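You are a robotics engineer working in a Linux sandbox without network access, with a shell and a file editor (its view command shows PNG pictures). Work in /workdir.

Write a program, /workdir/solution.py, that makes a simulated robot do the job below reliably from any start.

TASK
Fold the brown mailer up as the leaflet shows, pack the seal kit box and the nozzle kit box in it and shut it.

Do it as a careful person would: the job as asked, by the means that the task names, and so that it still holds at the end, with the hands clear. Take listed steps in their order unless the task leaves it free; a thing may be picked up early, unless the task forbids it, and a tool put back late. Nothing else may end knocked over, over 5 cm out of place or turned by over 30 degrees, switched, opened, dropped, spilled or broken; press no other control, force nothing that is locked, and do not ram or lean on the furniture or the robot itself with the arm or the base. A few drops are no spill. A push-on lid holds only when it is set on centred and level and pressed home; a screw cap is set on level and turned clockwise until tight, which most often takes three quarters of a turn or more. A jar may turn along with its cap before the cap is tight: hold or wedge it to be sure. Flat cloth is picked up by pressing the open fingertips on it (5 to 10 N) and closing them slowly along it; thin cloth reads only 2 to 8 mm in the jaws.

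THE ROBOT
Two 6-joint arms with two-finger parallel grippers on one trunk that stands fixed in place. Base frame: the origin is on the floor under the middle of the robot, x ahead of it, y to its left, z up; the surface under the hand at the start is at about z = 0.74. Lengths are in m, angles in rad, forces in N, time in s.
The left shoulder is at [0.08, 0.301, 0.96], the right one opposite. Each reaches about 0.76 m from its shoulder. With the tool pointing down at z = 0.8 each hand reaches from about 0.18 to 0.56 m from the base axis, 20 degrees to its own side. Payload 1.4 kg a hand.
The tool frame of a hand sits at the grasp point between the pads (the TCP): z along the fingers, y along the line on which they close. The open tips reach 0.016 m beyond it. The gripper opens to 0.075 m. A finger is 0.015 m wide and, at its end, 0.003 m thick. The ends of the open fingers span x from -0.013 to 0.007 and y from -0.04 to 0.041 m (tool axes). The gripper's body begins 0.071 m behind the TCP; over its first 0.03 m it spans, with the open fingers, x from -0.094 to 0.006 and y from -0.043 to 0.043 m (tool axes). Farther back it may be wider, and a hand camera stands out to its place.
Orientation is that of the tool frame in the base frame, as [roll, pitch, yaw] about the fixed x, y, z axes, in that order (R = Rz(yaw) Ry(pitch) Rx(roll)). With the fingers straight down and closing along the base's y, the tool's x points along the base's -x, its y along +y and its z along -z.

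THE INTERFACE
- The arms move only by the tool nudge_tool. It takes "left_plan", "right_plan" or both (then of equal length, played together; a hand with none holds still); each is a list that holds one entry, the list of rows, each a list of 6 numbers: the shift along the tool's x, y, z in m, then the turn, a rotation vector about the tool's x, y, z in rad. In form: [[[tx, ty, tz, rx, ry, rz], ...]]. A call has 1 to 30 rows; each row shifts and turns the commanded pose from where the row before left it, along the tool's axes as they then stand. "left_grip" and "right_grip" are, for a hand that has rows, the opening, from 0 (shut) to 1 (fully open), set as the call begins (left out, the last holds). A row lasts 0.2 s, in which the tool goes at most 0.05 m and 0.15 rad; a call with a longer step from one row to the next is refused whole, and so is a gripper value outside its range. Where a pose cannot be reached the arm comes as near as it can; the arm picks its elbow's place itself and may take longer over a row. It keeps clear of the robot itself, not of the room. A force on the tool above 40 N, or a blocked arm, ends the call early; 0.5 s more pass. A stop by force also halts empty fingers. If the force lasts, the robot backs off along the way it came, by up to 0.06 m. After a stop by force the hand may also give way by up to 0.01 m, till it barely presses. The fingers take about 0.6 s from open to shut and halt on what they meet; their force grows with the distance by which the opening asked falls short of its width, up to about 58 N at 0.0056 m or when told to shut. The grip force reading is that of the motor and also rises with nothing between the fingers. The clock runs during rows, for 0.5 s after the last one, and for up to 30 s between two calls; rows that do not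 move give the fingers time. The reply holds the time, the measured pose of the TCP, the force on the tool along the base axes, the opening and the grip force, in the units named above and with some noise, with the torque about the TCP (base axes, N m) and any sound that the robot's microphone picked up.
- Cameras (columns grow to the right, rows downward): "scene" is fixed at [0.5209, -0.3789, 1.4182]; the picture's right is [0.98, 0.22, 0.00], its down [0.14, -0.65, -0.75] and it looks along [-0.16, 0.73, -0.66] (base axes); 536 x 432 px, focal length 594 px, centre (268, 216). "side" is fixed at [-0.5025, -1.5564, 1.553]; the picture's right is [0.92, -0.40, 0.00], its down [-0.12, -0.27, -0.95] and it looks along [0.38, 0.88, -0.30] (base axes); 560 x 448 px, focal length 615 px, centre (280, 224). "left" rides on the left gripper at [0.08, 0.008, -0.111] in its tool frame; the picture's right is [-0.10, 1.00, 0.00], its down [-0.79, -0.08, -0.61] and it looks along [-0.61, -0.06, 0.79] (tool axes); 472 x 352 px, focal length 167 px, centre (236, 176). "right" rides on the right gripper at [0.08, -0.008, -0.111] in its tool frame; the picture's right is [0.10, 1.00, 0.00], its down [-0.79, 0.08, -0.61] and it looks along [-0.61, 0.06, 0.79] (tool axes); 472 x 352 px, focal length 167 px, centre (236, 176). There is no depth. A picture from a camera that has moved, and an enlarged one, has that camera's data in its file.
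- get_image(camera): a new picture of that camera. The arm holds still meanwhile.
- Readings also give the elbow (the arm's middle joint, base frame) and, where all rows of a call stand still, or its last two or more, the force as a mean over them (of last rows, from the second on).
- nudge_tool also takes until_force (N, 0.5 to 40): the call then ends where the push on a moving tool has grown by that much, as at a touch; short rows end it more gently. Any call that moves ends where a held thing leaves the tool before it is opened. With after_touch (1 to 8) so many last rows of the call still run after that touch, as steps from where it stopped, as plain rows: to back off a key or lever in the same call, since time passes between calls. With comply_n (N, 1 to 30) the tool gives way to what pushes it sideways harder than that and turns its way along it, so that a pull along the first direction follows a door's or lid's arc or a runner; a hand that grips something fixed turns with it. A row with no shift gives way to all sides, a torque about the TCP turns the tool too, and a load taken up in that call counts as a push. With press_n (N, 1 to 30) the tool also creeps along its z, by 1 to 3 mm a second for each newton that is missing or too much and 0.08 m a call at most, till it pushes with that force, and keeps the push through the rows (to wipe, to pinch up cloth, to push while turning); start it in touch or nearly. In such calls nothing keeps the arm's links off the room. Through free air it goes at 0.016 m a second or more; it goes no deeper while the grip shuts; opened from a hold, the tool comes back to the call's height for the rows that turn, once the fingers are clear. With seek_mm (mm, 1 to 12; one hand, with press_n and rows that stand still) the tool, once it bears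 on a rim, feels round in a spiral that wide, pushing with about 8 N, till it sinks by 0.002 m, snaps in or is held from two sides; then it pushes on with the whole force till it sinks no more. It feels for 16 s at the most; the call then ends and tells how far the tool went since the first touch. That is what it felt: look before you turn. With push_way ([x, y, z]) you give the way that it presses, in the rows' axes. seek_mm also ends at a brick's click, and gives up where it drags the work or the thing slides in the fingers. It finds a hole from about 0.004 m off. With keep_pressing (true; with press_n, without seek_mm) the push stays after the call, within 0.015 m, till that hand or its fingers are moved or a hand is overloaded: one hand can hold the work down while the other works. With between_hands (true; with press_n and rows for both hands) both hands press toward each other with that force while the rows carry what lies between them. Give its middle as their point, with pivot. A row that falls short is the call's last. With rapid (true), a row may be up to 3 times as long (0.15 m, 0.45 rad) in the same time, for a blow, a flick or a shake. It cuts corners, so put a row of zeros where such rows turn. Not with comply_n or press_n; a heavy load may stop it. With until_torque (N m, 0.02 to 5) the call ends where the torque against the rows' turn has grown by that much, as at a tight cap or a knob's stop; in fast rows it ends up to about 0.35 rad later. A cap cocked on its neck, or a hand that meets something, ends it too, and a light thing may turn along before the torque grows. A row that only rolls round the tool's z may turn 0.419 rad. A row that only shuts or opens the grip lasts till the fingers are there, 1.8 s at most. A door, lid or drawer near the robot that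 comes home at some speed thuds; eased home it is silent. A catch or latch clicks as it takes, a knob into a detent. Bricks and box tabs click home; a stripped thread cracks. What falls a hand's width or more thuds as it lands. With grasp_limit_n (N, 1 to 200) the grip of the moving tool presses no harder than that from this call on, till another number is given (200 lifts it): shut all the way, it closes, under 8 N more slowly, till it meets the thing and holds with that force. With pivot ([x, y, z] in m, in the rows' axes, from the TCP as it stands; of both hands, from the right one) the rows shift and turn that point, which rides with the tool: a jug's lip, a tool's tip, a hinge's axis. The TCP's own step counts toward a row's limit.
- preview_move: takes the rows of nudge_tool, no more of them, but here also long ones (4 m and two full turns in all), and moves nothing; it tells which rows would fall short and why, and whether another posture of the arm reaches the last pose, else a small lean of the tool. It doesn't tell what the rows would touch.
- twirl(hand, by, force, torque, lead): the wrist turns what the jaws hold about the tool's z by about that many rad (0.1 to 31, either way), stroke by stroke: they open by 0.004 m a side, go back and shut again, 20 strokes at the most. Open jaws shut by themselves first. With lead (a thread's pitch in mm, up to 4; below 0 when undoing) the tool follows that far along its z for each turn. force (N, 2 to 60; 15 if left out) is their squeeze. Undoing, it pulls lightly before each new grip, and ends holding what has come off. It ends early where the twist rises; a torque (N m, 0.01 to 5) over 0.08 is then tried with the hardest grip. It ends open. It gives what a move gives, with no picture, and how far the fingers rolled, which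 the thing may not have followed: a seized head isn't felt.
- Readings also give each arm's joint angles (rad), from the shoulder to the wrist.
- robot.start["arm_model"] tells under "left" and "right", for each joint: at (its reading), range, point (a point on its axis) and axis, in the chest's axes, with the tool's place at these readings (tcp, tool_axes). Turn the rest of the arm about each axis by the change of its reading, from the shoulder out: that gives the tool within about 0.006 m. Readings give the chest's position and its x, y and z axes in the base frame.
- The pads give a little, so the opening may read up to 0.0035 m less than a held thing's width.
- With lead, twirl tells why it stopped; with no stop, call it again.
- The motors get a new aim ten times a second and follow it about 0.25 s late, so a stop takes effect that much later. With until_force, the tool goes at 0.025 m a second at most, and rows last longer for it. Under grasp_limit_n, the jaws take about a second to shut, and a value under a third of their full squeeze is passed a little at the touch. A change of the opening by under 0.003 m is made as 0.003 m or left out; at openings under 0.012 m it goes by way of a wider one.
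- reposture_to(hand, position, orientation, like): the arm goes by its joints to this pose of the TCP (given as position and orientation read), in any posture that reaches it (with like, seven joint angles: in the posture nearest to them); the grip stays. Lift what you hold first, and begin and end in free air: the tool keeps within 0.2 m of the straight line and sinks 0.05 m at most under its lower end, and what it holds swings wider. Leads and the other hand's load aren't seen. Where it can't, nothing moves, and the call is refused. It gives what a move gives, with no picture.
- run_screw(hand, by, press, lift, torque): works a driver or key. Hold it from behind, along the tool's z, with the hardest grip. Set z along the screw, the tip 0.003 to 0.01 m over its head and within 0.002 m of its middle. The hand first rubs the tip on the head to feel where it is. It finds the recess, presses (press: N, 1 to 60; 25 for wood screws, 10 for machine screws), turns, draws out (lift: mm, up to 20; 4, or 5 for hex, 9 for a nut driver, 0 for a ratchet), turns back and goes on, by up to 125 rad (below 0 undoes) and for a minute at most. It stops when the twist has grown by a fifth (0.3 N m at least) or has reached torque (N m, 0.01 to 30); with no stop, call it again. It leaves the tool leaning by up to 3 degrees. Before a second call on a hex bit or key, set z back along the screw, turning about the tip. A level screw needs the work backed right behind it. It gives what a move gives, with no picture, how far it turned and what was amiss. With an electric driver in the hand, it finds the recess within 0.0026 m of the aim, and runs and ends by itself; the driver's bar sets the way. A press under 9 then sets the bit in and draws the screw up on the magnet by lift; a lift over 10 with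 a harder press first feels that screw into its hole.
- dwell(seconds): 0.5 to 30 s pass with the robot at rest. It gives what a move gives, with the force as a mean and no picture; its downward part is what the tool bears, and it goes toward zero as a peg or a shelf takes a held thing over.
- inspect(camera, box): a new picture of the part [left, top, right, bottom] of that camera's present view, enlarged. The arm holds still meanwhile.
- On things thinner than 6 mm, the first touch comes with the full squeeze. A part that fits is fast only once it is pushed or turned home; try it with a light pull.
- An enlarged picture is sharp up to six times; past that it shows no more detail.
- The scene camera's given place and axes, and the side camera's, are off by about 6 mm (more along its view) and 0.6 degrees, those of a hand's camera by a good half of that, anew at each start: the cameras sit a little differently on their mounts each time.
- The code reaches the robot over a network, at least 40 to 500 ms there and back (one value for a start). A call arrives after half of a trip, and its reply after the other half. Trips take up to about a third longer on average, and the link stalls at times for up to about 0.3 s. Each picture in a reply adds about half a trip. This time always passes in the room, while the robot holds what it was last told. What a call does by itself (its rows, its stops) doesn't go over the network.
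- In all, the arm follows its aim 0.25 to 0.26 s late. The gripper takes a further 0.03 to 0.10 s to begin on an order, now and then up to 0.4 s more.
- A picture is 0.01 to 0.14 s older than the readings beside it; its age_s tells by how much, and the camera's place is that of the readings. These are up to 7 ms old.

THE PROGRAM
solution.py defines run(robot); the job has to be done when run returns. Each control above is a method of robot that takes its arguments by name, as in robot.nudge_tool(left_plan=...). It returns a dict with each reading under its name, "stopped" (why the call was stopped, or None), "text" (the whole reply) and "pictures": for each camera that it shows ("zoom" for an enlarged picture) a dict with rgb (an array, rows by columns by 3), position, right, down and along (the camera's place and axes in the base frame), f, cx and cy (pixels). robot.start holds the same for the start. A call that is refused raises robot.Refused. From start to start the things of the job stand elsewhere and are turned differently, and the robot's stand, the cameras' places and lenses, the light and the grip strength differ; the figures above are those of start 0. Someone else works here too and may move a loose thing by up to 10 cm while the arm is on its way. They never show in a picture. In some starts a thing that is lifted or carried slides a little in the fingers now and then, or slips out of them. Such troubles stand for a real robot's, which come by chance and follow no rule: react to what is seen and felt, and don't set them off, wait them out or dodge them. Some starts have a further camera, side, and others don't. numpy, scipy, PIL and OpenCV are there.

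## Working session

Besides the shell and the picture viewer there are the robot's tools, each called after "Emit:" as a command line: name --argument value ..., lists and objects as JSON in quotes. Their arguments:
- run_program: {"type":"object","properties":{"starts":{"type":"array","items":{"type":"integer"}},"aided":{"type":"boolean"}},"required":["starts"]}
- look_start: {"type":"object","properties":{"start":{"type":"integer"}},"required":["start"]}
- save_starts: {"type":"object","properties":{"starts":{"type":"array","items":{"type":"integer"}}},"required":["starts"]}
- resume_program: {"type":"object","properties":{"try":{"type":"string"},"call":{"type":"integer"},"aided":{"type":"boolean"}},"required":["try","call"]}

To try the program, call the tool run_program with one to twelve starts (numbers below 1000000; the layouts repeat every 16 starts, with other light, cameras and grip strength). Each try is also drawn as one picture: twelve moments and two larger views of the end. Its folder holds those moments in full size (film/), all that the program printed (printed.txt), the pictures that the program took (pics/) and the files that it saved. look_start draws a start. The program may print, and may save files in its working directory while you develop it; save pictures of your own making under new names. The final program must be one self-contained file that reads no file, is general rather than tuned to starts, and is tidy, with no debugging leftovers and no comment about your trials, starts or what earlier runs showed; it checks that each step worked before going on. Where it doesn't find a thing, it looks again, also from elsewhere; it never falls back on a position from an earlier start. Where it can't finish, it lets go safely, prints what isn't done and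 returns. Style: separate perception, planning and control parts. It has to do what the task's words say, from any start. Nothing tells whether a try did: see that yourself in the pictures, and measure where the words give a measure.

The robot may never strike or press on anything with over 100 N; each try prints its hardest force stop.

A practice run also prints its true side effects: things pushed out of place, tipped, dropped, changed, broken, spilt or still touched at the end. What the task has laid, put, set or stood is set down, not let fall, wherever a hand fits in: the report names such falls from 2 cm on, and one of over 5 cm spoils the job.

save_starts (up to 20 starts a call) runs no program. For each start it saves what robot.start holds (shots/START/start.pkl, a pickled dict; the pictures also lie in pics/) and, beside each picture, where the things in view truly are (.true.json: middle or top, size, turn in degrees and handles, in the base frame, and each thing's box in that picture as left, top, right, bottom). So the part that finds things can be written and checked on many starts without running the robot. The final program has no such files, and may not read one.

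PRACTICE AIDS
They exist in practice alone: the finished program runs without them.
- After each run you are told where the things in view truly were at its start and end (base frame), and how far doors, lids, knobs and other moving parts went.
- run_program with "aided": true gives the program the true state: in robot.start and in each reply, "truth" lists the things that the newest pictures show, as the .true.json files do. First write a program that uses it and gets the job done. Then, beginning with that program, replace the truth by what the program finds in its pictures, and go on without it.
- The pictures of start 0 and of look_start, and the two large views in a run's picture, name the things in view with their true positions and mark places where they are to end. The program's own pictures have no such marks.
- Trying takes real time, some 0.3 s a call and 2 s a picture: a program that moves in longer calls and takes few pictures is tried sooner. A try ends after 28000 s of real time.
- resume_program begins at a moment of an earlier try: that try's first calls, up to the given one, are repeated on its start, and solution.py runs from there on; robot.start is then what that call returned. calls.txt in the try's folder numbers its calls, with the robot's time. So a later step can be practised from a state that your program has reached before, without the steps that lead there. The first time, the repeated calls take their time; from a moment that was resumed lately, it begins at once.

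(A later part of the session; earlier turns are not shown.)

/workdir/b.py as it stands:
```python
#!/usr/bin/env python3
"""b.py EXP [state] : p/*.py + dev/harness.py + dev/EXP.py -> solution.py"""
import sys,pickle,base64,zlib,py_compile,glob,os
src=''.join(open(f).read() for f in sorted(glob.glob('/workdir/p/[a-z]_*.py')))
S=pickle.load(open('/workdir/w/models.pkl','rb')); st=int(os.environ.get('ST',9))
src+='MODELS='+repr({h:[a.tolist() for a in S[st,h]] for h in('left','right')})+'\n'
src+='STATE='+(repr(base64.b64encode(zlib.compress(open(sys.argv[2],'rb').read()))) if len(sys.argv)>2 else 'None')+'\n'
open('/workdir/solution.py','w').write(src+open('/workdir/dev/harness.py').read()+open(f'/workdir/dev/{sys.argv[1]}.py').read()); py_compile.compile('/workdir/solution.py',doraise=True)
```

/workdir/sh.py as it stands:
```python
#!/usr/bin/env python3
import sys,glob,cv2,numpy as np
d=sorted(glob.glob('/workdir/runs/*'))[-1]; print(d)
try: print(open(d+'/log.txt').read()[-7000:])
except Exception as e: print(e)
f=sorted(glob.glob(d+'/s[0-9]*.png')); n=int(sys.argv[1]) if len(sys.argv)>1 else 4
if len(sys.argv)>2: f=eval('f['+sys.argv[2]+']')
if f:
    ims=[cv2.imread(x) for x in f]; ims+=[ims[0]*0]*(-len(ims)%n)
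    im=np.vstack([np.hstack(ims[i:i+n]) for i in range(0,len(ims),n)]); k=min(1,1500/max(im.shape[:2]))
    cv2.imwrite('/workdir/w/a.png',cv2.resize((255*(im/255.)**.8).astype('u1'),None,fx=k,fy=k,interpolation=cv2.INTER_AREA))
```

View /workdir/w/a.png

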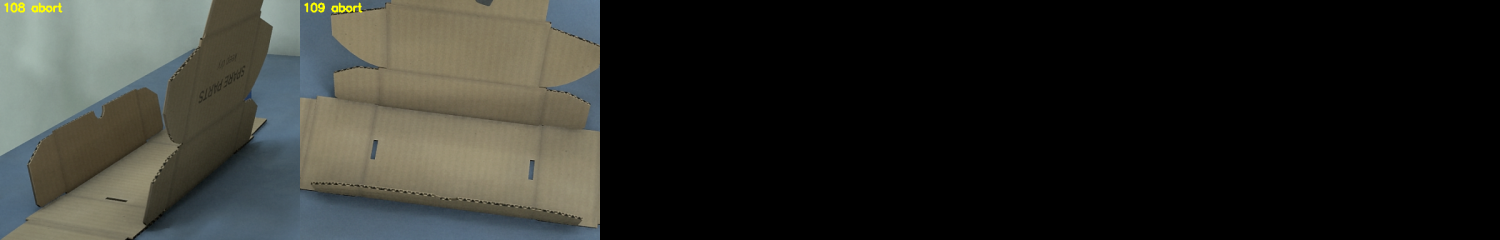

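```bash
cd /workdir; wc -l p/*.py dev/*.py w/lib.py b.py dry.py sh.py; cat p/a_base.py p/b_arm.py
```

```text
  174 p/a_base.py
  123 p/b_arm.py
   84 p/c_mailer.py
   39 p/d_calib.py
  244 p/f_plan.py
  229 p/g_strokes.py
  122 p/h_control.py
  141 p/j_job.py
    7 dev/e1.py
    3 dev/e2.py
    8 dev/e3.py
  100 dev/harness.py
   47 w/lib.py
    8 b.py
   25 dry.py
   11 sh.py
 1365 total
"""Fold the brown mailer, pack the two kit boxes in it and shut it.

Parts: geometry (arms, mailer), perception, planning, control, and the job itself.
Lengths are in mm and angles in degrees, except for joint angles (rad) and at the robot's interface.
A pose is a 4x4 matrix. A hand's pose has the tool's axes and sits midway between the fingertips.
"""
import itertools
from dataclasses import dataclass, field, replace
from functools import cached_property, lru_cache

import cv2
import numpy as np
from scipy import ndimage
from scipy.optimize import least_squares
from scipy.spatial import ConvexHull, cKDTree
from scipy.spatial.transform import Rotation

HANDS = ("left", "right")
OTHER = {"left": "right", "right": "left"}
X, Y, Z = np.eye(3)
TABLE_Z = 740.0


class Trouble(Exception):
    """A step of the job cannot be done or did not work."""


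# ======================================================================================
# Geometry: poses and solids. These functions take stacks of poses as well as single ones.
# ======================================================================================

def vec(*values):
    return np.array(values, float)


def unit(v):
    return v / np.linalg.norm(v, axis=-1, keepdims=True)


def sin(degrees):
    return np.sin(np.radians(degrees))


def cos(degrees):
    return np.cos(np.radians(degrees))


def wrap(degrees, period=360):
    return (degrees + period / 2) % period - period / 2


def heading(degrees):
    return np.stack([cos(degrees), sin(degrees), np.zeros_like(degrees)], -1)


SKEW = np.cross(np.eye(3)[:, None], np.eye(3)).transpose(0, 2, 1).reshape(3, 9)


def rotation(axis, rad):
    """The pose of a turn about a unit axis through the origin."""
    k = (axis @ SKEW).reshape(np.shape(axis)[:-1] + (3, 3))
    rad = np.asarray(rad, float)[..., None, None]
    return pose(axes=np.eye(3) + np.sin(rad) * k + (1 - np.cos(rad)) * (k @ k))


def turn(axis, degrees):
    return rotation(axis, np.radians(degrees))


def from_rotvec(v):
    return pose(axes=cv2.Rodrigues(np.asarray(v, float))[0])


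def to_rotvec(p):
    return Rotation.from_matrix(p[..., :3, :3]).as_rotvec()


def pose(point=(0, 0, 0), axes=np.eye(3)):
    result = np.zeros(np.broadcast_shapes(np.shape(point)[:-1], axes.shape[:-2]) + (4, 4))
    result[..., :3, :3], result[..., :3, 3], result[..., 3, 3] = axes[..., :3, :3], point, 1
    return result


def place_of(p):
    return p[..., :3, 3]


def inverse(p):
    return pose(axes=p.swapaxes(-1, -2)) @ pose(-place_of(p))


def apply(p, points):
    points = np.asarray(points)
    return points @ p[..., :3, :3].swapaxes(-1, -2) + (place_of(p) if points.ndim == 1 else p[..., None, :3, 3])


def on_table(x, y, yaw):
    return pose(np.stack([x, y, np.full(np.shape(x), TABLE_Z)], -1), turn(Z, yaw))


def yaw_of(p):
    return np.degrees(np.arctan2(p[..., 1, 0], p[..., 0, 0]))


def blend(a, b, t):
    return pose(place_of(a + t * (b - a)), a @ from_rotvec(t * to_rotvec(inverse(a) @ b)))


def apart(a, b):
    """Distance and angle between two poses."""
    cosine = ((a * b)[..., :3, :3].sum((-1, -2)) - 1) / 2
    return np.linalg.norm(place_of(a - b), axis=-1), np.degrees(np.arccos(np.clip(cosine, -1, 1)))


def grid(*ranges):
    """Every combination of the given values, one array for each range."""
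    return [values.ravel() for values in np.meshgrid(*(np.asarray(r, float) for r in ranges), indexing="ij")]


def along_edges(corners, step, closed=True):
    """Points on a polygon's edges, at most `step` apart."""
    corners = np.asarray(corners, float)
    ends = np.roll(corners, -1, 0) if closed else corners[1:]
    return np.vstack([np.linspace(a, b, int(np.linalg.norm(b - a) / step) + 1, endpoint=False)
                      for a, b in zip(corners, ends)])


def block(low, high):
    return np.array(list(itertools.product(*zip(low, high))), float)


def rod(start, end, radius):
    start, end = vec(*start), vec(*end)
    way = unit(end - start)
    ring = apply(turn(way, np.arange(22.5, 360, 45)), unit(np.cross(way, X if abs(way[0]) < .8 else Y))) * radius * 1.05
    return np.vstack([start + ring, end + ring])


class Solid:
    """A union of convex pieces, with points on its edges and a table of distances around it."""

    def __init__(self, pieces, step, cell, reach):
        self.hulls, self.cell, self.reach = [ConvexHull(corners) for corners in pieces], cell, reach
        points = []
        for corners, hull in zip(pieces, self.hulls):
            points.append(corners[hull.vertices])
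            for face, (simplex, neighbours) in enumerate(zip(hull.simplices, hull.neighbors)):
                for k, other in enumerate(neighbours):
                    if other > face and hull.equations[face, :3] @ hull.equations[other, :3] < .999:
                        points.append(along_edges(corners[np.delete(simplex, k)], step, False)[1:])
        self.points = np.unique(np.vstack(points).round(1), axis=0)
        self.low = self.points.min(0) - reach - cell

    @cached_property
    def table(self):
        x, y, z = np.ix_(*(np.arange(a, b + self.reach + 2 * self.cell, self.cell, dtype=np.float32)
                           for a, b in zip(self.low, self.points.max(0))))
        table = np.float32(self.reach)
        for hull in self.hulls:
            piece = np.float32(-np.inf)
            for a, b, c, d in np.unique(hull.equations.round(4), axis=0).astype(np.float32):
                piece = np.maximum(piece, a * x + b * y + (c * z + d))
            table = np.minimum(table, piece)
        return table

    def distance(self, places, points):
        """Least signed distance of the points from the solid at each of its places, `reach` at the most."""
        if not len(points):
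            return np.full(places.shape[:-2], float(self.reach))
        to_cells = (pose(self.cell / 2 - self.low) @ inverse(places))[..., :3, :].astype(np.float32) / self.cell
        cells = (to_cells @ np.c_[points, np.ones(len(points))].T.astype(np.float32)).astype(np.int32)
        return self.table.ravel()[np.ravel_multi_index(tuple(np.moveaxis(cells, -2, 0)), self.table.shape, "clip")].min(-1)


# ======================================================================================
# Geometry: the arms
# ======================================================================================

SHOULDER = {"left": vec(60, 300, 960), "right": vec(60, -300, 960)}
MIRROR = {"left": -1, "right": 1}
UPPER_ARM, FOREARM, WRIST_DROP = 264.0, vec(245, 0, 60), 74.0
TCP_TO_TIP = 16.0
TIP_TO_WRIST = vec(-44, 0, -166.3 - TCP_TO_TIP)
TOOL_DOWN = turn(Y, 180)
JOINT_LOW = vec(-2.583, -1.535, .035, -1.535, .035, -2.059)
JOINT_HIGH = vec(3.019, 2.059, 3.054, 1.535, 3.106, 2.059)
JOINT_STIFFNESS = vec(80, 80, 80, 10, 10, 10) * 1000      # N mm / rad
FULL_OPENING = 75.0
TIP_HALF_WIDTH, TIP_THICKNESS = 6.0, 2.3


def links(hand, q, stretch=(0, 0)):
    """Poses of the upper arm, the forearm, the wrist and the hand at joint angles q."""
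    s, q = MIRROR[hand], np.moveaxis(q, -1, 0)
    upper = pose(SHOULDER[hand]) @ rotation(Z, s * q[0]) @ pose(20 * X) @ rotation(Y, q[1])
    fore = upper @ pose((UPPER_ARM + stretch[0]) * Z) @ rotation(Y, q[2] - np.pi / 2)
    wrist = fore @ pose(FOREARM + stretch[1] * X) @ rotation(Y, q[3] - np.pi / 2) @ pose(-WRIST_DROP * Z)
    tool = wrist @ rotation(X, -s * (q[4] - np.pi / 2)) @ rotation(Z, -s * q[5]) @ TOOL_DOWN @ pose(-TIP_TO_WRIST)
    return upper, fore, wrist, tool


def forward(hand, q):
    return links(hand, q)[3]


def solve(hand, target):
    """Joint angles for a hand pose."""
    s = MIRROR[hand]
    w = np.moveaxis(apply(target, TIP_TO_WRIST) - SHOULDER[hand], -1, 0)
    swing = np.arctan2(w[1], w[0])
    m = np.moveaxis(rotation(Z, -swing) @ target @ TOOL_DOWN, (-2, -1), (0, 1))
    lean, pitch, roll = -np.arcsin(np.clip(m[1, 2], -1, 1)), np.arctan2(m[0, 2], m[2, 2]), np.arctan2(m[1, 0], m[1, 1])
    out, up = np.hypot(w[0], w[1]) - 20 + WRIST_DROP * np.sin(pitch), w[2] + WRIST_DROP * np.cos(pitch)
    fore = np.linalg.norm(FOREARM)
    bend = np.arccos(np.clip((out ** 2 + up ** 2 - UPPER_ARM ** 2 - fore ** 2) / (2 * UPPER_ARM * fore), -1, 1))
    q1 = np.arctan2(out, up) - np.arctan2(fore * np.sin(bend), UPPER_ARM + fore * np.cos(bend))
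    q2 = bend + np.arctan2(FOREARM[2], FOREARM[0])
    return np.stack([s * swing, q1, q2, pitch + np.pi - q1 - q2, np.pi / 2 - s * lean, -s * roll], -1)


def joint_margin(q):
    """How far the joints are from their limits and the elbow from straight (rad; below 0: out of reach)."""
    return np.minimum(np.minimum(q - JOINT_LOW, JOINT_HIGH - q).min(-1), (q[..., 2] - .45) / 2)


def joint_axes(hand, q):
    """Directions of the six joint axes, a point on each, and the hand's pose."""
    s = MIRROR[hand]
    upper, fore, wrist, tool = links(hand, q)
    side = upper[:3, 1]
    axes = np.array([s * Z, side, side, side, -s * wrist[:3, 0], s * tool[:3, 2]])
    points = np.array([SHOULDER[hand], place_of(upper), place_of(fore), apply(fore, FOREARM), place_of(wrist), place_of(wrist)])
    return axes, points, tool


def give(hand, q, force, at):
    """How far the soft joints yield when this point of the hand exerts this force."""
    axes, points, tool = joint_axes(hand, q)
    return np.cross(axes, apply(tool, at) - points) @ force / JOINT_STIFFNESS


def gravity_torque(hand, q):
    """The joints' load in N m."""
    axes, o, tool = joint_axes(hand, q)
    masses = [(1.2, (o[1] + o[2]) / 2, 2), (1.0, (o[2] + o[3]) / 2, 3), (.45, (o[3] + o[4]) / 2, 4),
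              (.4, o[4], 5), (.7, apply(tool, (-40, 0, -106)), 6)]
    torque = np.zeros(6)
    for mass, centre, carried_by in masses:
        lever = (centre - o[:carried_by]) / 1000
        torque[:carried_by] += 9.81 * mass * (lever[:, 0] * axes[:carried_by, 1] - lever[:, 1] * axes[:carried_by, 0])
    return torque


def finger_pieces():
    """A finger, its pad in the plane y = 0 and its back toward +y."""
    def slab(outline):
        thickness = np.interp([-z for _, z in outline], [0, 31, 82], [TIP_THICKNESS, 7.5, 21])
        return np.array([(x, y, z) for (x, z), t in zip(outline, thickness) for y in (0, t)])
    return [slab([(6.3, 0), (-6, 0), (-31, -31), (6.3, -31)]),
            slab([(6.3, -31), (-31, -31), (-63, -63), (-63, -87), (6.3, -87)]),
            slab([(-63, -63), (-94, -73), (-94, -87), (-63, -87)])]


def palm_pieces(hand):
    y = -8 * MIRROR[hand]
    return [block((-94, -43, -117), (6, 43, -87)), rod((-44, 0, -116), (-44, 0, -211), 29),
            block((-94, -10, -146), (-73, 10, -116)), block((72, y - 14, -150), (102, y + 14, -120)),
            block((-15, y - 5, -146), (80, y + 5, -130))]


FINGER = Solid(finger_pieces(), 20, 1, 30)
PALM = {hand: Solid(palm_pieces(hand), 25, 2.5, 60) for hand in HANDS}
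WRIST = Solid([rod((8, 0, 0), (70, 0, 0), 29), block((20, -30, 0), (50, 30, 74)), rod((0, -35, 74), (0, 35, 74), 32)], 40, 4, 60)
FORE = Solid([rod((0, -40, 0), (0, 40, 0), 40), rod((30, 0, 58), (245, 0, 60), 30)], 40, 4, 60)
TRUNK_FRONT, TRUNK_TOP = 152.0, 853.0


def finger_parts(tool, opening):
    """Solids with their places."""
    shift = pose(np.multiply.outer(opening / 2, Y))
    return [(FINGER, tool @ shift), (FINGER, tool @ np.diag([1., -1, 1, 1]) @ shift)]


def arm_parts(hand, q, opening):
    """Two fingers, the palm, the wrist and the forearm."""
    _, fore, wrist, tool = links(hand, q)
    return finger_parts(tool, opening) + [(PALM[hand], tool), (WRIST, wrist), (FORE, fore)]


def parts_points(parts):
    return np.concatenate([apply(places, solid.points) for solid, places in parts], -2)


def parts_distance(parts, points):
    return np.min([solid.distance(places, points) for solid, places in parts], 0)
```

```bash
cd /workdir; cat p/c_mailer.py p/d_calib.py p/f_plan.py
```

```text
# ======================================================================================
# Geometry: the mailer
# Its frame lies on the table under the middle of the floor panel: x to the right, y toward the lid.
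# ======================================================================================

BOARD = 3.0
HALF_DEPTH, WALL_HEIGHT = 51.5, 63.1
EAR_X, OUTER_X, TOP_X, INNER_X, INNER_END = 85.0, 88.0, 151.3, 158.0, 218.4
LID_Y, WING_X, TUCK_Y, TUCK_END = 114.6, 76.5, 214.0, 271.0
SIDES = {"left": -1, "right": 1}


@dataclass
class Panel:
    """One stiff panel: its outline on the flat blank and the crease that joins it to its parent."""
    outline: np.ndarray
    parent: str = None
    hinge: tuple = (0, 0)
    outward: tuple = (0, 1)

    def __post_init__(self):
        self.outline = np.array(self.outline, float)
        if cv2.contourArea(self.outline.astype(np.float32), True) < 0:
            self.outline = self.outline[::-1]
        self.out, self.pivot = vec(*self.outward, 0), vec(*self.hinge, BOARD / 2)
        self.axis = np.cross(self.out, Z)
        lattice = np.stack(grid(*[np.arange(-120, 120, 6)] * 2), 1) @ turn(Z, 17)[:2, :2] + self.outline.mean(0)
        inside = [p for p in lattice if cv2.pointPolygonTest(self.outline.astype(np.float32), p, True) > 2]
        flat = np.vstack([along_edges(self.outline, 4), np.reshape(inside, (-1, 2))])
        self.points = np.c_[flat, np.full(len(flat), BOARD / 2)]

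    def fold(self, angle):
        return pose(self.pivot) @ turn(self.axis, angle) @ pose(-self.pivot)


def symmetric(half):
    return half + [(-x, y) for x, y in reversed(half)]


def make_panels():
    notch = [(11, -LID_Y), (9.5, -109.1), (5.5, -105.1), (.1, -103.6)]
    panels = {
        "floor": Panel(symmetric([(OUTER_X, -HALF_DEPTH), (OUTER_X, HALF_DEPTH)])),
        "front": Panel(symmetric([(85.3, -HALF_DEPTH), (85.3, -LID_Y)] + notch), "floor", (0, -HALF_DEPTH), (0, -1)),
        "back": Panel(symmetric([(85.3, HALF_DEPTH), (85.3, LID_Y), (77.5, LID_Y)]), "floor", (0, HALF_DEPTH)),
        "lid": Panel(symmetric([(77.5, LID_Y), (77.5, 117.6), (77.5, 208), (77.5, 214.5), (72.3, 214.5)]), "back", (0, LID_Y)),
        "tuck": Panel(symmetric([(72.3, 214.5), (72.3, 250), (70.6, 257.5), (66, 264.5), (58.8, 269.3),
                                 (51.5, TUCK_END)]), "lid", (0, TUCK_Y))}
    ear = vec((85.3, 54.7), (131.8, 54.7), (131.8, 96.5), (107, 111), (85.3, 112.3))
    wing = vec((77.5, 117.6), (84, 118.1), (92.5, 120.7), (103.7, 127.7), (113, 136), (121.8, 146.5),
               (130.6, 159.5), (130.6, 188.5), (77.5, 208))
    outer = vec((OUTER_X, -53), (TOP_X, -53), (TOP_X, -48.6), (TOP_X, 48.6), (TOP_X, 53), (OUTER_X, 53))
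    top = vec((TOP_X, -48.6), (INNER_X, -48.3), (INNER_X, 48.3), (TOP_X, 48.6))
    inner = vec((INNER_X, -48.3), (INNER_END, -45.6), (INNER_END, -10.5), (221.2, -8), (221.2, 8),
                (INNER_END, 10.5), (INNER_END, 45.6), (INNER_X, 48.3))
    for side, s in SIDES.items():
        for name, outline, parent, hinge_x in [
                ("front ear", ear * (1, -1), "front", EAR_X), ("back ear", ear, "back", EAR_X),
                ("wing", wing, "lid", WING_X), ("outer", outer, "floor", OUTER_X),
                ("top", top, side + " outer", TOP_X), ("inner", inner, side + " top", INNER_X)]:
            panels[f"{side} {name}"] = Panel(outline * (s, 1), parent, (s * hinge_x, 0), (s, 0))
    return panels


PANELS = make_panels()


def panel_poses(angles):
    """Where each panel of the flat blank has gone at these crease angles, in the mailer's frame."""
    poses = {"floor": np.eye(4)}
    for name, panel in PANELS.items():
        if panel.parent:
            angle = angles.get(name, 0)
            poses[name] = poses[panel.parent] @ panel.fold(angle) if angle else poses[panel.parent]
    return poses


def card_points(angles, names=PANELS):
    poses = panel_poses(angles)
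    return np.vstack([np.zeros((0, 3))] + [apply(poses[name], PANELS[name].points) for name in names])


# ======================================================================================
# Perception: where the hands truly are
# ======================================================================================

class ArmModel:
    """Maps an arm's readings to the true pose of its hand and camera, and true poses to commands.

    Parameters: joint offsets (6), shift (3) and tilt (2) of the shoulder, link lengths (2), sag per load (4),
    play in the wrist (2), shift (3) and turn (3) of the camera on its mount.
    """
    USUAL = np.r_[[0] * 10, -.012, -1.7, -2, .0005, 0, .004, .003, .002, .001, [0] * 6]
    SPREAD = np.r_[[.05] * 6, [12] * 3, [.015] * 2, 2, 2, .001, .001, .003, .004, .0015, .0015, [4] * 3, [.006] * 3]
    LAG = vec(.0018, .0006, .0006, .0006, .001, 0)

    def __init__(self, hand, mount):
        self.hand, self.mount, self.values = hand, mount, self.USUAL.copy()

    def tool(self, q, values=None, load=None):
        v = self.values if values is None else values
        load = gravity_torque(self.hand, q) if load is None else load
        q = q + v[:6]
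        q[..., 1:5] += v[13:17] * (load[..., 1:5] - (7, 5, 0, 0))
        q[..., 3:5] += v[17:19] * np.tanh(load[..., 3:5] / .03)
        base = pose(SHOULDER[self.hand] + v[6:9]) @ rotation(X, v[9]) @ rotation(Y, v[10]) @ pose(-SHOULDER[self.hand])
        return base @ links(self.hand, q, v[11:13])[3]

    def camera(self, q, values=None, load=None):
        v = self.values if values is None else values
        return self.tool(q, v, load) @ pose(v[19:22]) @ self.mount @ from_rotvec(v[22:25])

    def command(self, target):
        """The joint readings at which the hand is truly at this pose."""
        aim = target
        for _ in range(4):
            q = solve(self.hand, aim)
            aim = forward(self.hand, q) @ inverse(self.tool(q)) @ target
        return solve(self.hand, aim)


# ======================================================================================
# Planning: what is where, and clear ways for the arms
# ======================================================================================

class Ground:
    """Heights of whatever stands round the work place, as a map of the table's plane."""
    CELL, LOW, SHAPE = 10.0, vec(-200, -900), (130, 180)

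    def __init__(self, heights, table):
        self.heights, self.table = heights, table
        self.tops = np.full(self.SHAPE, -1000.0)
        for cells, drop in ((1, 0), (2, 15), (3, 40)):
            spread = cv2.dilate(heights, cv2.getStructuringElement(cv2.MORPH_ELLIPSE, (2 * cells + 1,) * 2))
            self.tops = np.maximum(self.tops, np.where(spread > 0, TABLE_Z + spread - drop, -1000))

    @classmethod
    def centres(cls):
        return np.stack(np.indices(cls.SHAPE), -1) * cls.CELL + cls.LOW

    def at(self, values, points):
        cells = np.rint((points[..., :2] - self.LOW) / self.CELL).astype(int)
        return values.ravel()[np.ravel_multi_index((cells[..., 0], cells[..., 1]), self.SHAPE, "clip")]

    def clearance(self, points):
        return (points[..., 2] - self.at(self.tops, points)).min(-1)


@dataclass
class Scene:
    """The mailer's pose and crease angles, what lies in it (points in its frame), and the surroundings."""
    mailer: np.ndarray
    angles: dict
    ground: Ground
    contents: np.ndarray = field(default_factory=lambda: np.zeros((0, 3)))

    def points(self):
        return apply(self.mailer, np.vstack([card_points(self.angles), self.contents]))


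def room_clearance(parts, ground):
    """Room left between an arm and the table, the things on it and the robot's own trunk."""
    fingers, rest = parts_points(parts[:2]), parts_points(parts[2:])
    both = np.concatenate([fingers, rest], -2)
    trunk = np.maximum(both[..., 0] - TRUNK_FRONT, both[..., 2] - TRUNK_TOP).min(-1) - 20
    return np.minimum(np.minimum(trunk, rest[..., 2].min(-1) - TABLE_Z - 4), ground.clearance(both))


def arm_gap(parts, other):
    """Room left between an arm and the points of the other one, beyond what the robot insists on."""
    return np.minimum(parts_distance(parts[:2], other) - 12, parts_distance(parts[2:], other) - 30)


class Router:
    """Finds ways through free air for one arm while everything else stands still."""
    ROOM = 12

    def __init__(self, hand, opening, scene, other_arm, load=None):
        self.hand, self.opening, self.ground, self.other_arm = hand, opening, scene.ground, other_arm
        self.card, self.load = scene.points(), load
        self.random = np.random.default_rng(0)

    def clearance(self, q, stride=3):
        parts = arm_parts(self.hand, q, self.opening)
        room = [parts_distance(parts, self.card[::stride]) - BOARD / 2, room_clearance(parts, self.ground) + 8,
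                arm_gap(parts, self.other_arm) + 8, place_of(parts[2][1])[..., 2] - TABLE_Z,
                np.where(joint_margin(q) > .02, np.inf, -100)]
        if self.load:
            solid, grip = self.load
            places = parts[2][1] @ grip
            points = apply(places, solid.points)
            room += [solid.distance(places, self.card[::stride]), self.ground.clearance(points),
                     points[..., 2].min(-1) - TABLE_Z]
        return np.min(room, 0)

    def way_out(self, q):
        """The straight way from a tight place into free air that keeps the most room."""
        tool, steps = forward(self.hand, q), np.arange(0, 200, 8.0)
        back = -tool[:3, 2]
        ways = [back, Z] + [unit(back + k * sign * tool[:3, axis]) for k in (.3, .8, 3) for sign in (1, -1) for axis in (0, 1)]
        best, best_score = None, -np.inf
        for number, way in enumerate(ways):
            path = solve(self.hand, pose(np.outer(steps, way)) @ tool)
            room = self.clearance(path, 1)
            free = np.flatnonzero(room > self.ROOM + 3)
            if len(free):
                path, room = path[:free[0] + 1], room[:free[0] + 1]
                score = np.minimum(room[1:] - room[0], 2).min(initial=2) - .004 * steps[free[0]] - .01 * number
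                if score > best_score and room.min() > min(room[0] - 1.5, 3):
                    best, best_score = path, score
        if best is None:
            raise Trouble(f"the {self.hand} hand has no clear way in or out")
        return list(best)

    @staticmethod
    def line(a, b):
        return np.linspace(a, b, int(np.abs((b - a) * (5, 5, 4, 3, 2.5, 1.2)).sum() * 6) + 2)

    def free(self, a, b):
        return self.clearance(self.line(a, b)).min() > self.ROOM

    def connect(self, start, goal):
        """Corner points of a way between two postures, found by growing a tree from each."""
        if self.free(start, goal):
            return [start, goal]
        trees = [[(start, None)], [(goal, None)]]
        for attempt in range(1200):
            aim = start + self.random.random() * (goal - start) + self.random.normal(0, .25 + attempt / 1500, 6)
            ends = []
            for tree in trees[::1 if attempt % 2 else -1]:
                near = min(tree, key=lambda node: np.abs(node[0] - aim).sum())
                line = self.line(near[0], aim)
                reached = np.argmin(np.r_[self.clearance(line)[1:] > self.ROOM, False])
                if not reached:
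                    break
                tree.append((line[reached], near))
                ends.append(line[reached])
                aim = ends[0]
            if len(ends) == 2 and np.allclose(*ends):
                return self.shorten(self.branch(trees[0][-1])[::-1] + self.branch(trees[1][-1])[1:])
        raise Trouble(f"the {self.hand} arm has no clear way")

    @staticmethod
    def branch(node):
        return [node[0]] + (Router.branch(node[1]) if node[1] else [])

    def shorten(self, corners):
        for _ in range(3):
            points = [p for a, b in zip(corners, corners[1:]) for p in np.linspace(a, b, 3, endpoint=False)] + corners[-1:]
            corners, at = points[:1], 0
            while at < len(points) - 1:
                at = next((k for k in range(len(points) - 1, at + 1, -1) if self.free(points[at], points[k])), at + 1)
                corners.append(points[at])
        return corners

    def route(self, start, goal):
        """Hand poses for the way out of the start, the way through free air, and the way in to the goal."""
        leave, arrive = self.way_out(start), self.way_out(goal)[::-1]
        corners = self.connect(leave[-1], arrive[0])
        middle = [q for a, b in zip(corners, corners[1:]) for q in self.line(a, b)[1:]]
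        return [forward(self.hand, np.array(part)) for part in (leave, middle, arrive)]


# ======================================================================================
# Planning: choosing among ways to make a stroke
# ======================================================================================

@dataclass
class Strokes:
    """Candidates for one stroke of a hand, in the mailer's frame. Axis 0 counts candidates, axis 1 stations.

    `states` are the crease angles at each station. The fingertips may touch the panels in `touched`,
    and the whole fingers those in `held`.
    """
    tools: np.ndarray
    openings: np.ndarray
    states: list
    cost: np.ndarray
    touched: tuple = ()
    held: tuple = ()
    notes: dict = field(default_factory=dict)

    def __post_init__(self):
        self.openings = np.broadcast_to(self.openings, self.tools.shape[:2]).astype(float)
        self.cost = np.broadcast_to(self.cost, len(self.tools)).astype(float)

    def __len__(self):
        return len(self.tools)

    def __getitem__(self, which):
        return replace(self, tools=self.tools[which], openings=self.openings[which], cost=self.cost[which],
                       notes={name: values[which] for name, values in self.notes.items()})

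    def keep(self, room, least, enough, weight):
        """Drops the candidates with too little room and charges the others for what they lack."""
        return replace(self, cost=self.cost + weight * (1 - np.minimum(room / enough, 1)) ** 2)[room >= least]

    def __add__(self, other):
        def both(a, b):
            return np.concatenate([a, b])
        return replace(self, tools=both(self.tools, other.tools), openings=both(self.openings, other.openings),
                       cost=both(self.cost, other.cost), notes={name: both(self.notes[name], other.notes[name]) for name in self.notes})

    def first_notes(self):
        return {name: values[0] for name, values in self.notes.items()}

    def best(self, count):
        return self[np.argsort(self.cost)[:count]]


def clear_of_card(strokes, hand, contents):
    """The candidates whose hand touches the card only where it should."""
    room = np.full(len(strokes), np.inf)
    for station in np.argsort(-np.abs(np.arange(len(strokes.states)) - len(strokes.states) / 2)):
        alive = np.flatnonzero(room >= 1)
        state = strokes.states[station]
        others = [name for name in PANELS if name not in strokes.touched + strokes.held]
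        apart_from, touched = np.vstack([card_points(state, others), contents]), card_points(state, strokes.touched)
        everything = np.vstack([card_points(state), contents])[::3]
        for some in np.array_split(alive, len(alive) // 200 + 1) if len(alive) else ():
            tools = strokes.tools[some, station]
            fingers = finger_parts(tools, strokes.openings[some, station])
            tips = cKDTree(np.vstack([place_of(places) for _, places in fingers]))
            near = np.vstack([apart_from[tips.query(apart_from, distance_upper_bound=125)[0] < 125],
                              touched[tips.query(touched)[0] > 18]])
            room[some] = np.min([room[some], parts_distance(fingers, near) - BOARD / 2,
                                 (PALM[hand].distance(tools, everything) - BOARD / 2) * .6 - 1], 0)
    return strokes.keep(room, 1, 8, 3)


def within_reach(strokes, hand, mailer):
    margin = joint_margin(solve(hand, mailer @ strokes.tools)).min(1)
    return strokes.keep(margin, .08, .3, 1.5)


def clear_of_room(strokes, hand, scene):
    parts = arm_parts(hand, solve(hand, scene.mailer @ strokes.tools), strokes.openings)
    return strokes.keep(room_clearance(parts, scene.ground).min(1), 0, 15, 1.5)


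def arm_clear_of_card(strokes, hand, scene):
    room = np.full(len(strokes), np.inf)
    for station, state in enumerate(strokes.states):
        parts = arm_parts(hand, solve(hand, scene.mailer @ strokes.tools[:, station]), 0.0)
        room = np.minimum(room, parts_distance(parts[3:], apply(scene.mailer, card_points(state)[::5])))
    return strokes.keep(room, 8, 20, 1)


def feasible(strokes, hand, scene):
    """The candidates that this arm can make, cheapest first."""
    strokes = clear_of_room(within_reach(strokes, hand, scene.mailer), hand, scene)
    return arm_clear_of_card(clear_of_card(strokes, hand, scene.contents).best(300), hand, scene).best(300)


def swept_points(strokes, hand, mailer, until=None):
    """Points on the arm through the stations of the first candidate."""
    parts = arm_parts(hand, solve(hand, mailer @ strokes.tools[0, :until]), strokes.openings[0, :until])
    return parts_points(parts).reshape(-1, 3)


def clear_of_arm(strokes, hand, mailer, other_arm):
    parts = arm_parts(hand, solve(hand, mailer @ strokes.tools[:, 0]), strokes.openings[:, 0])
    return strokes.keep(arm_gap(parts, other_arm), 0, 20, 1.5)
```

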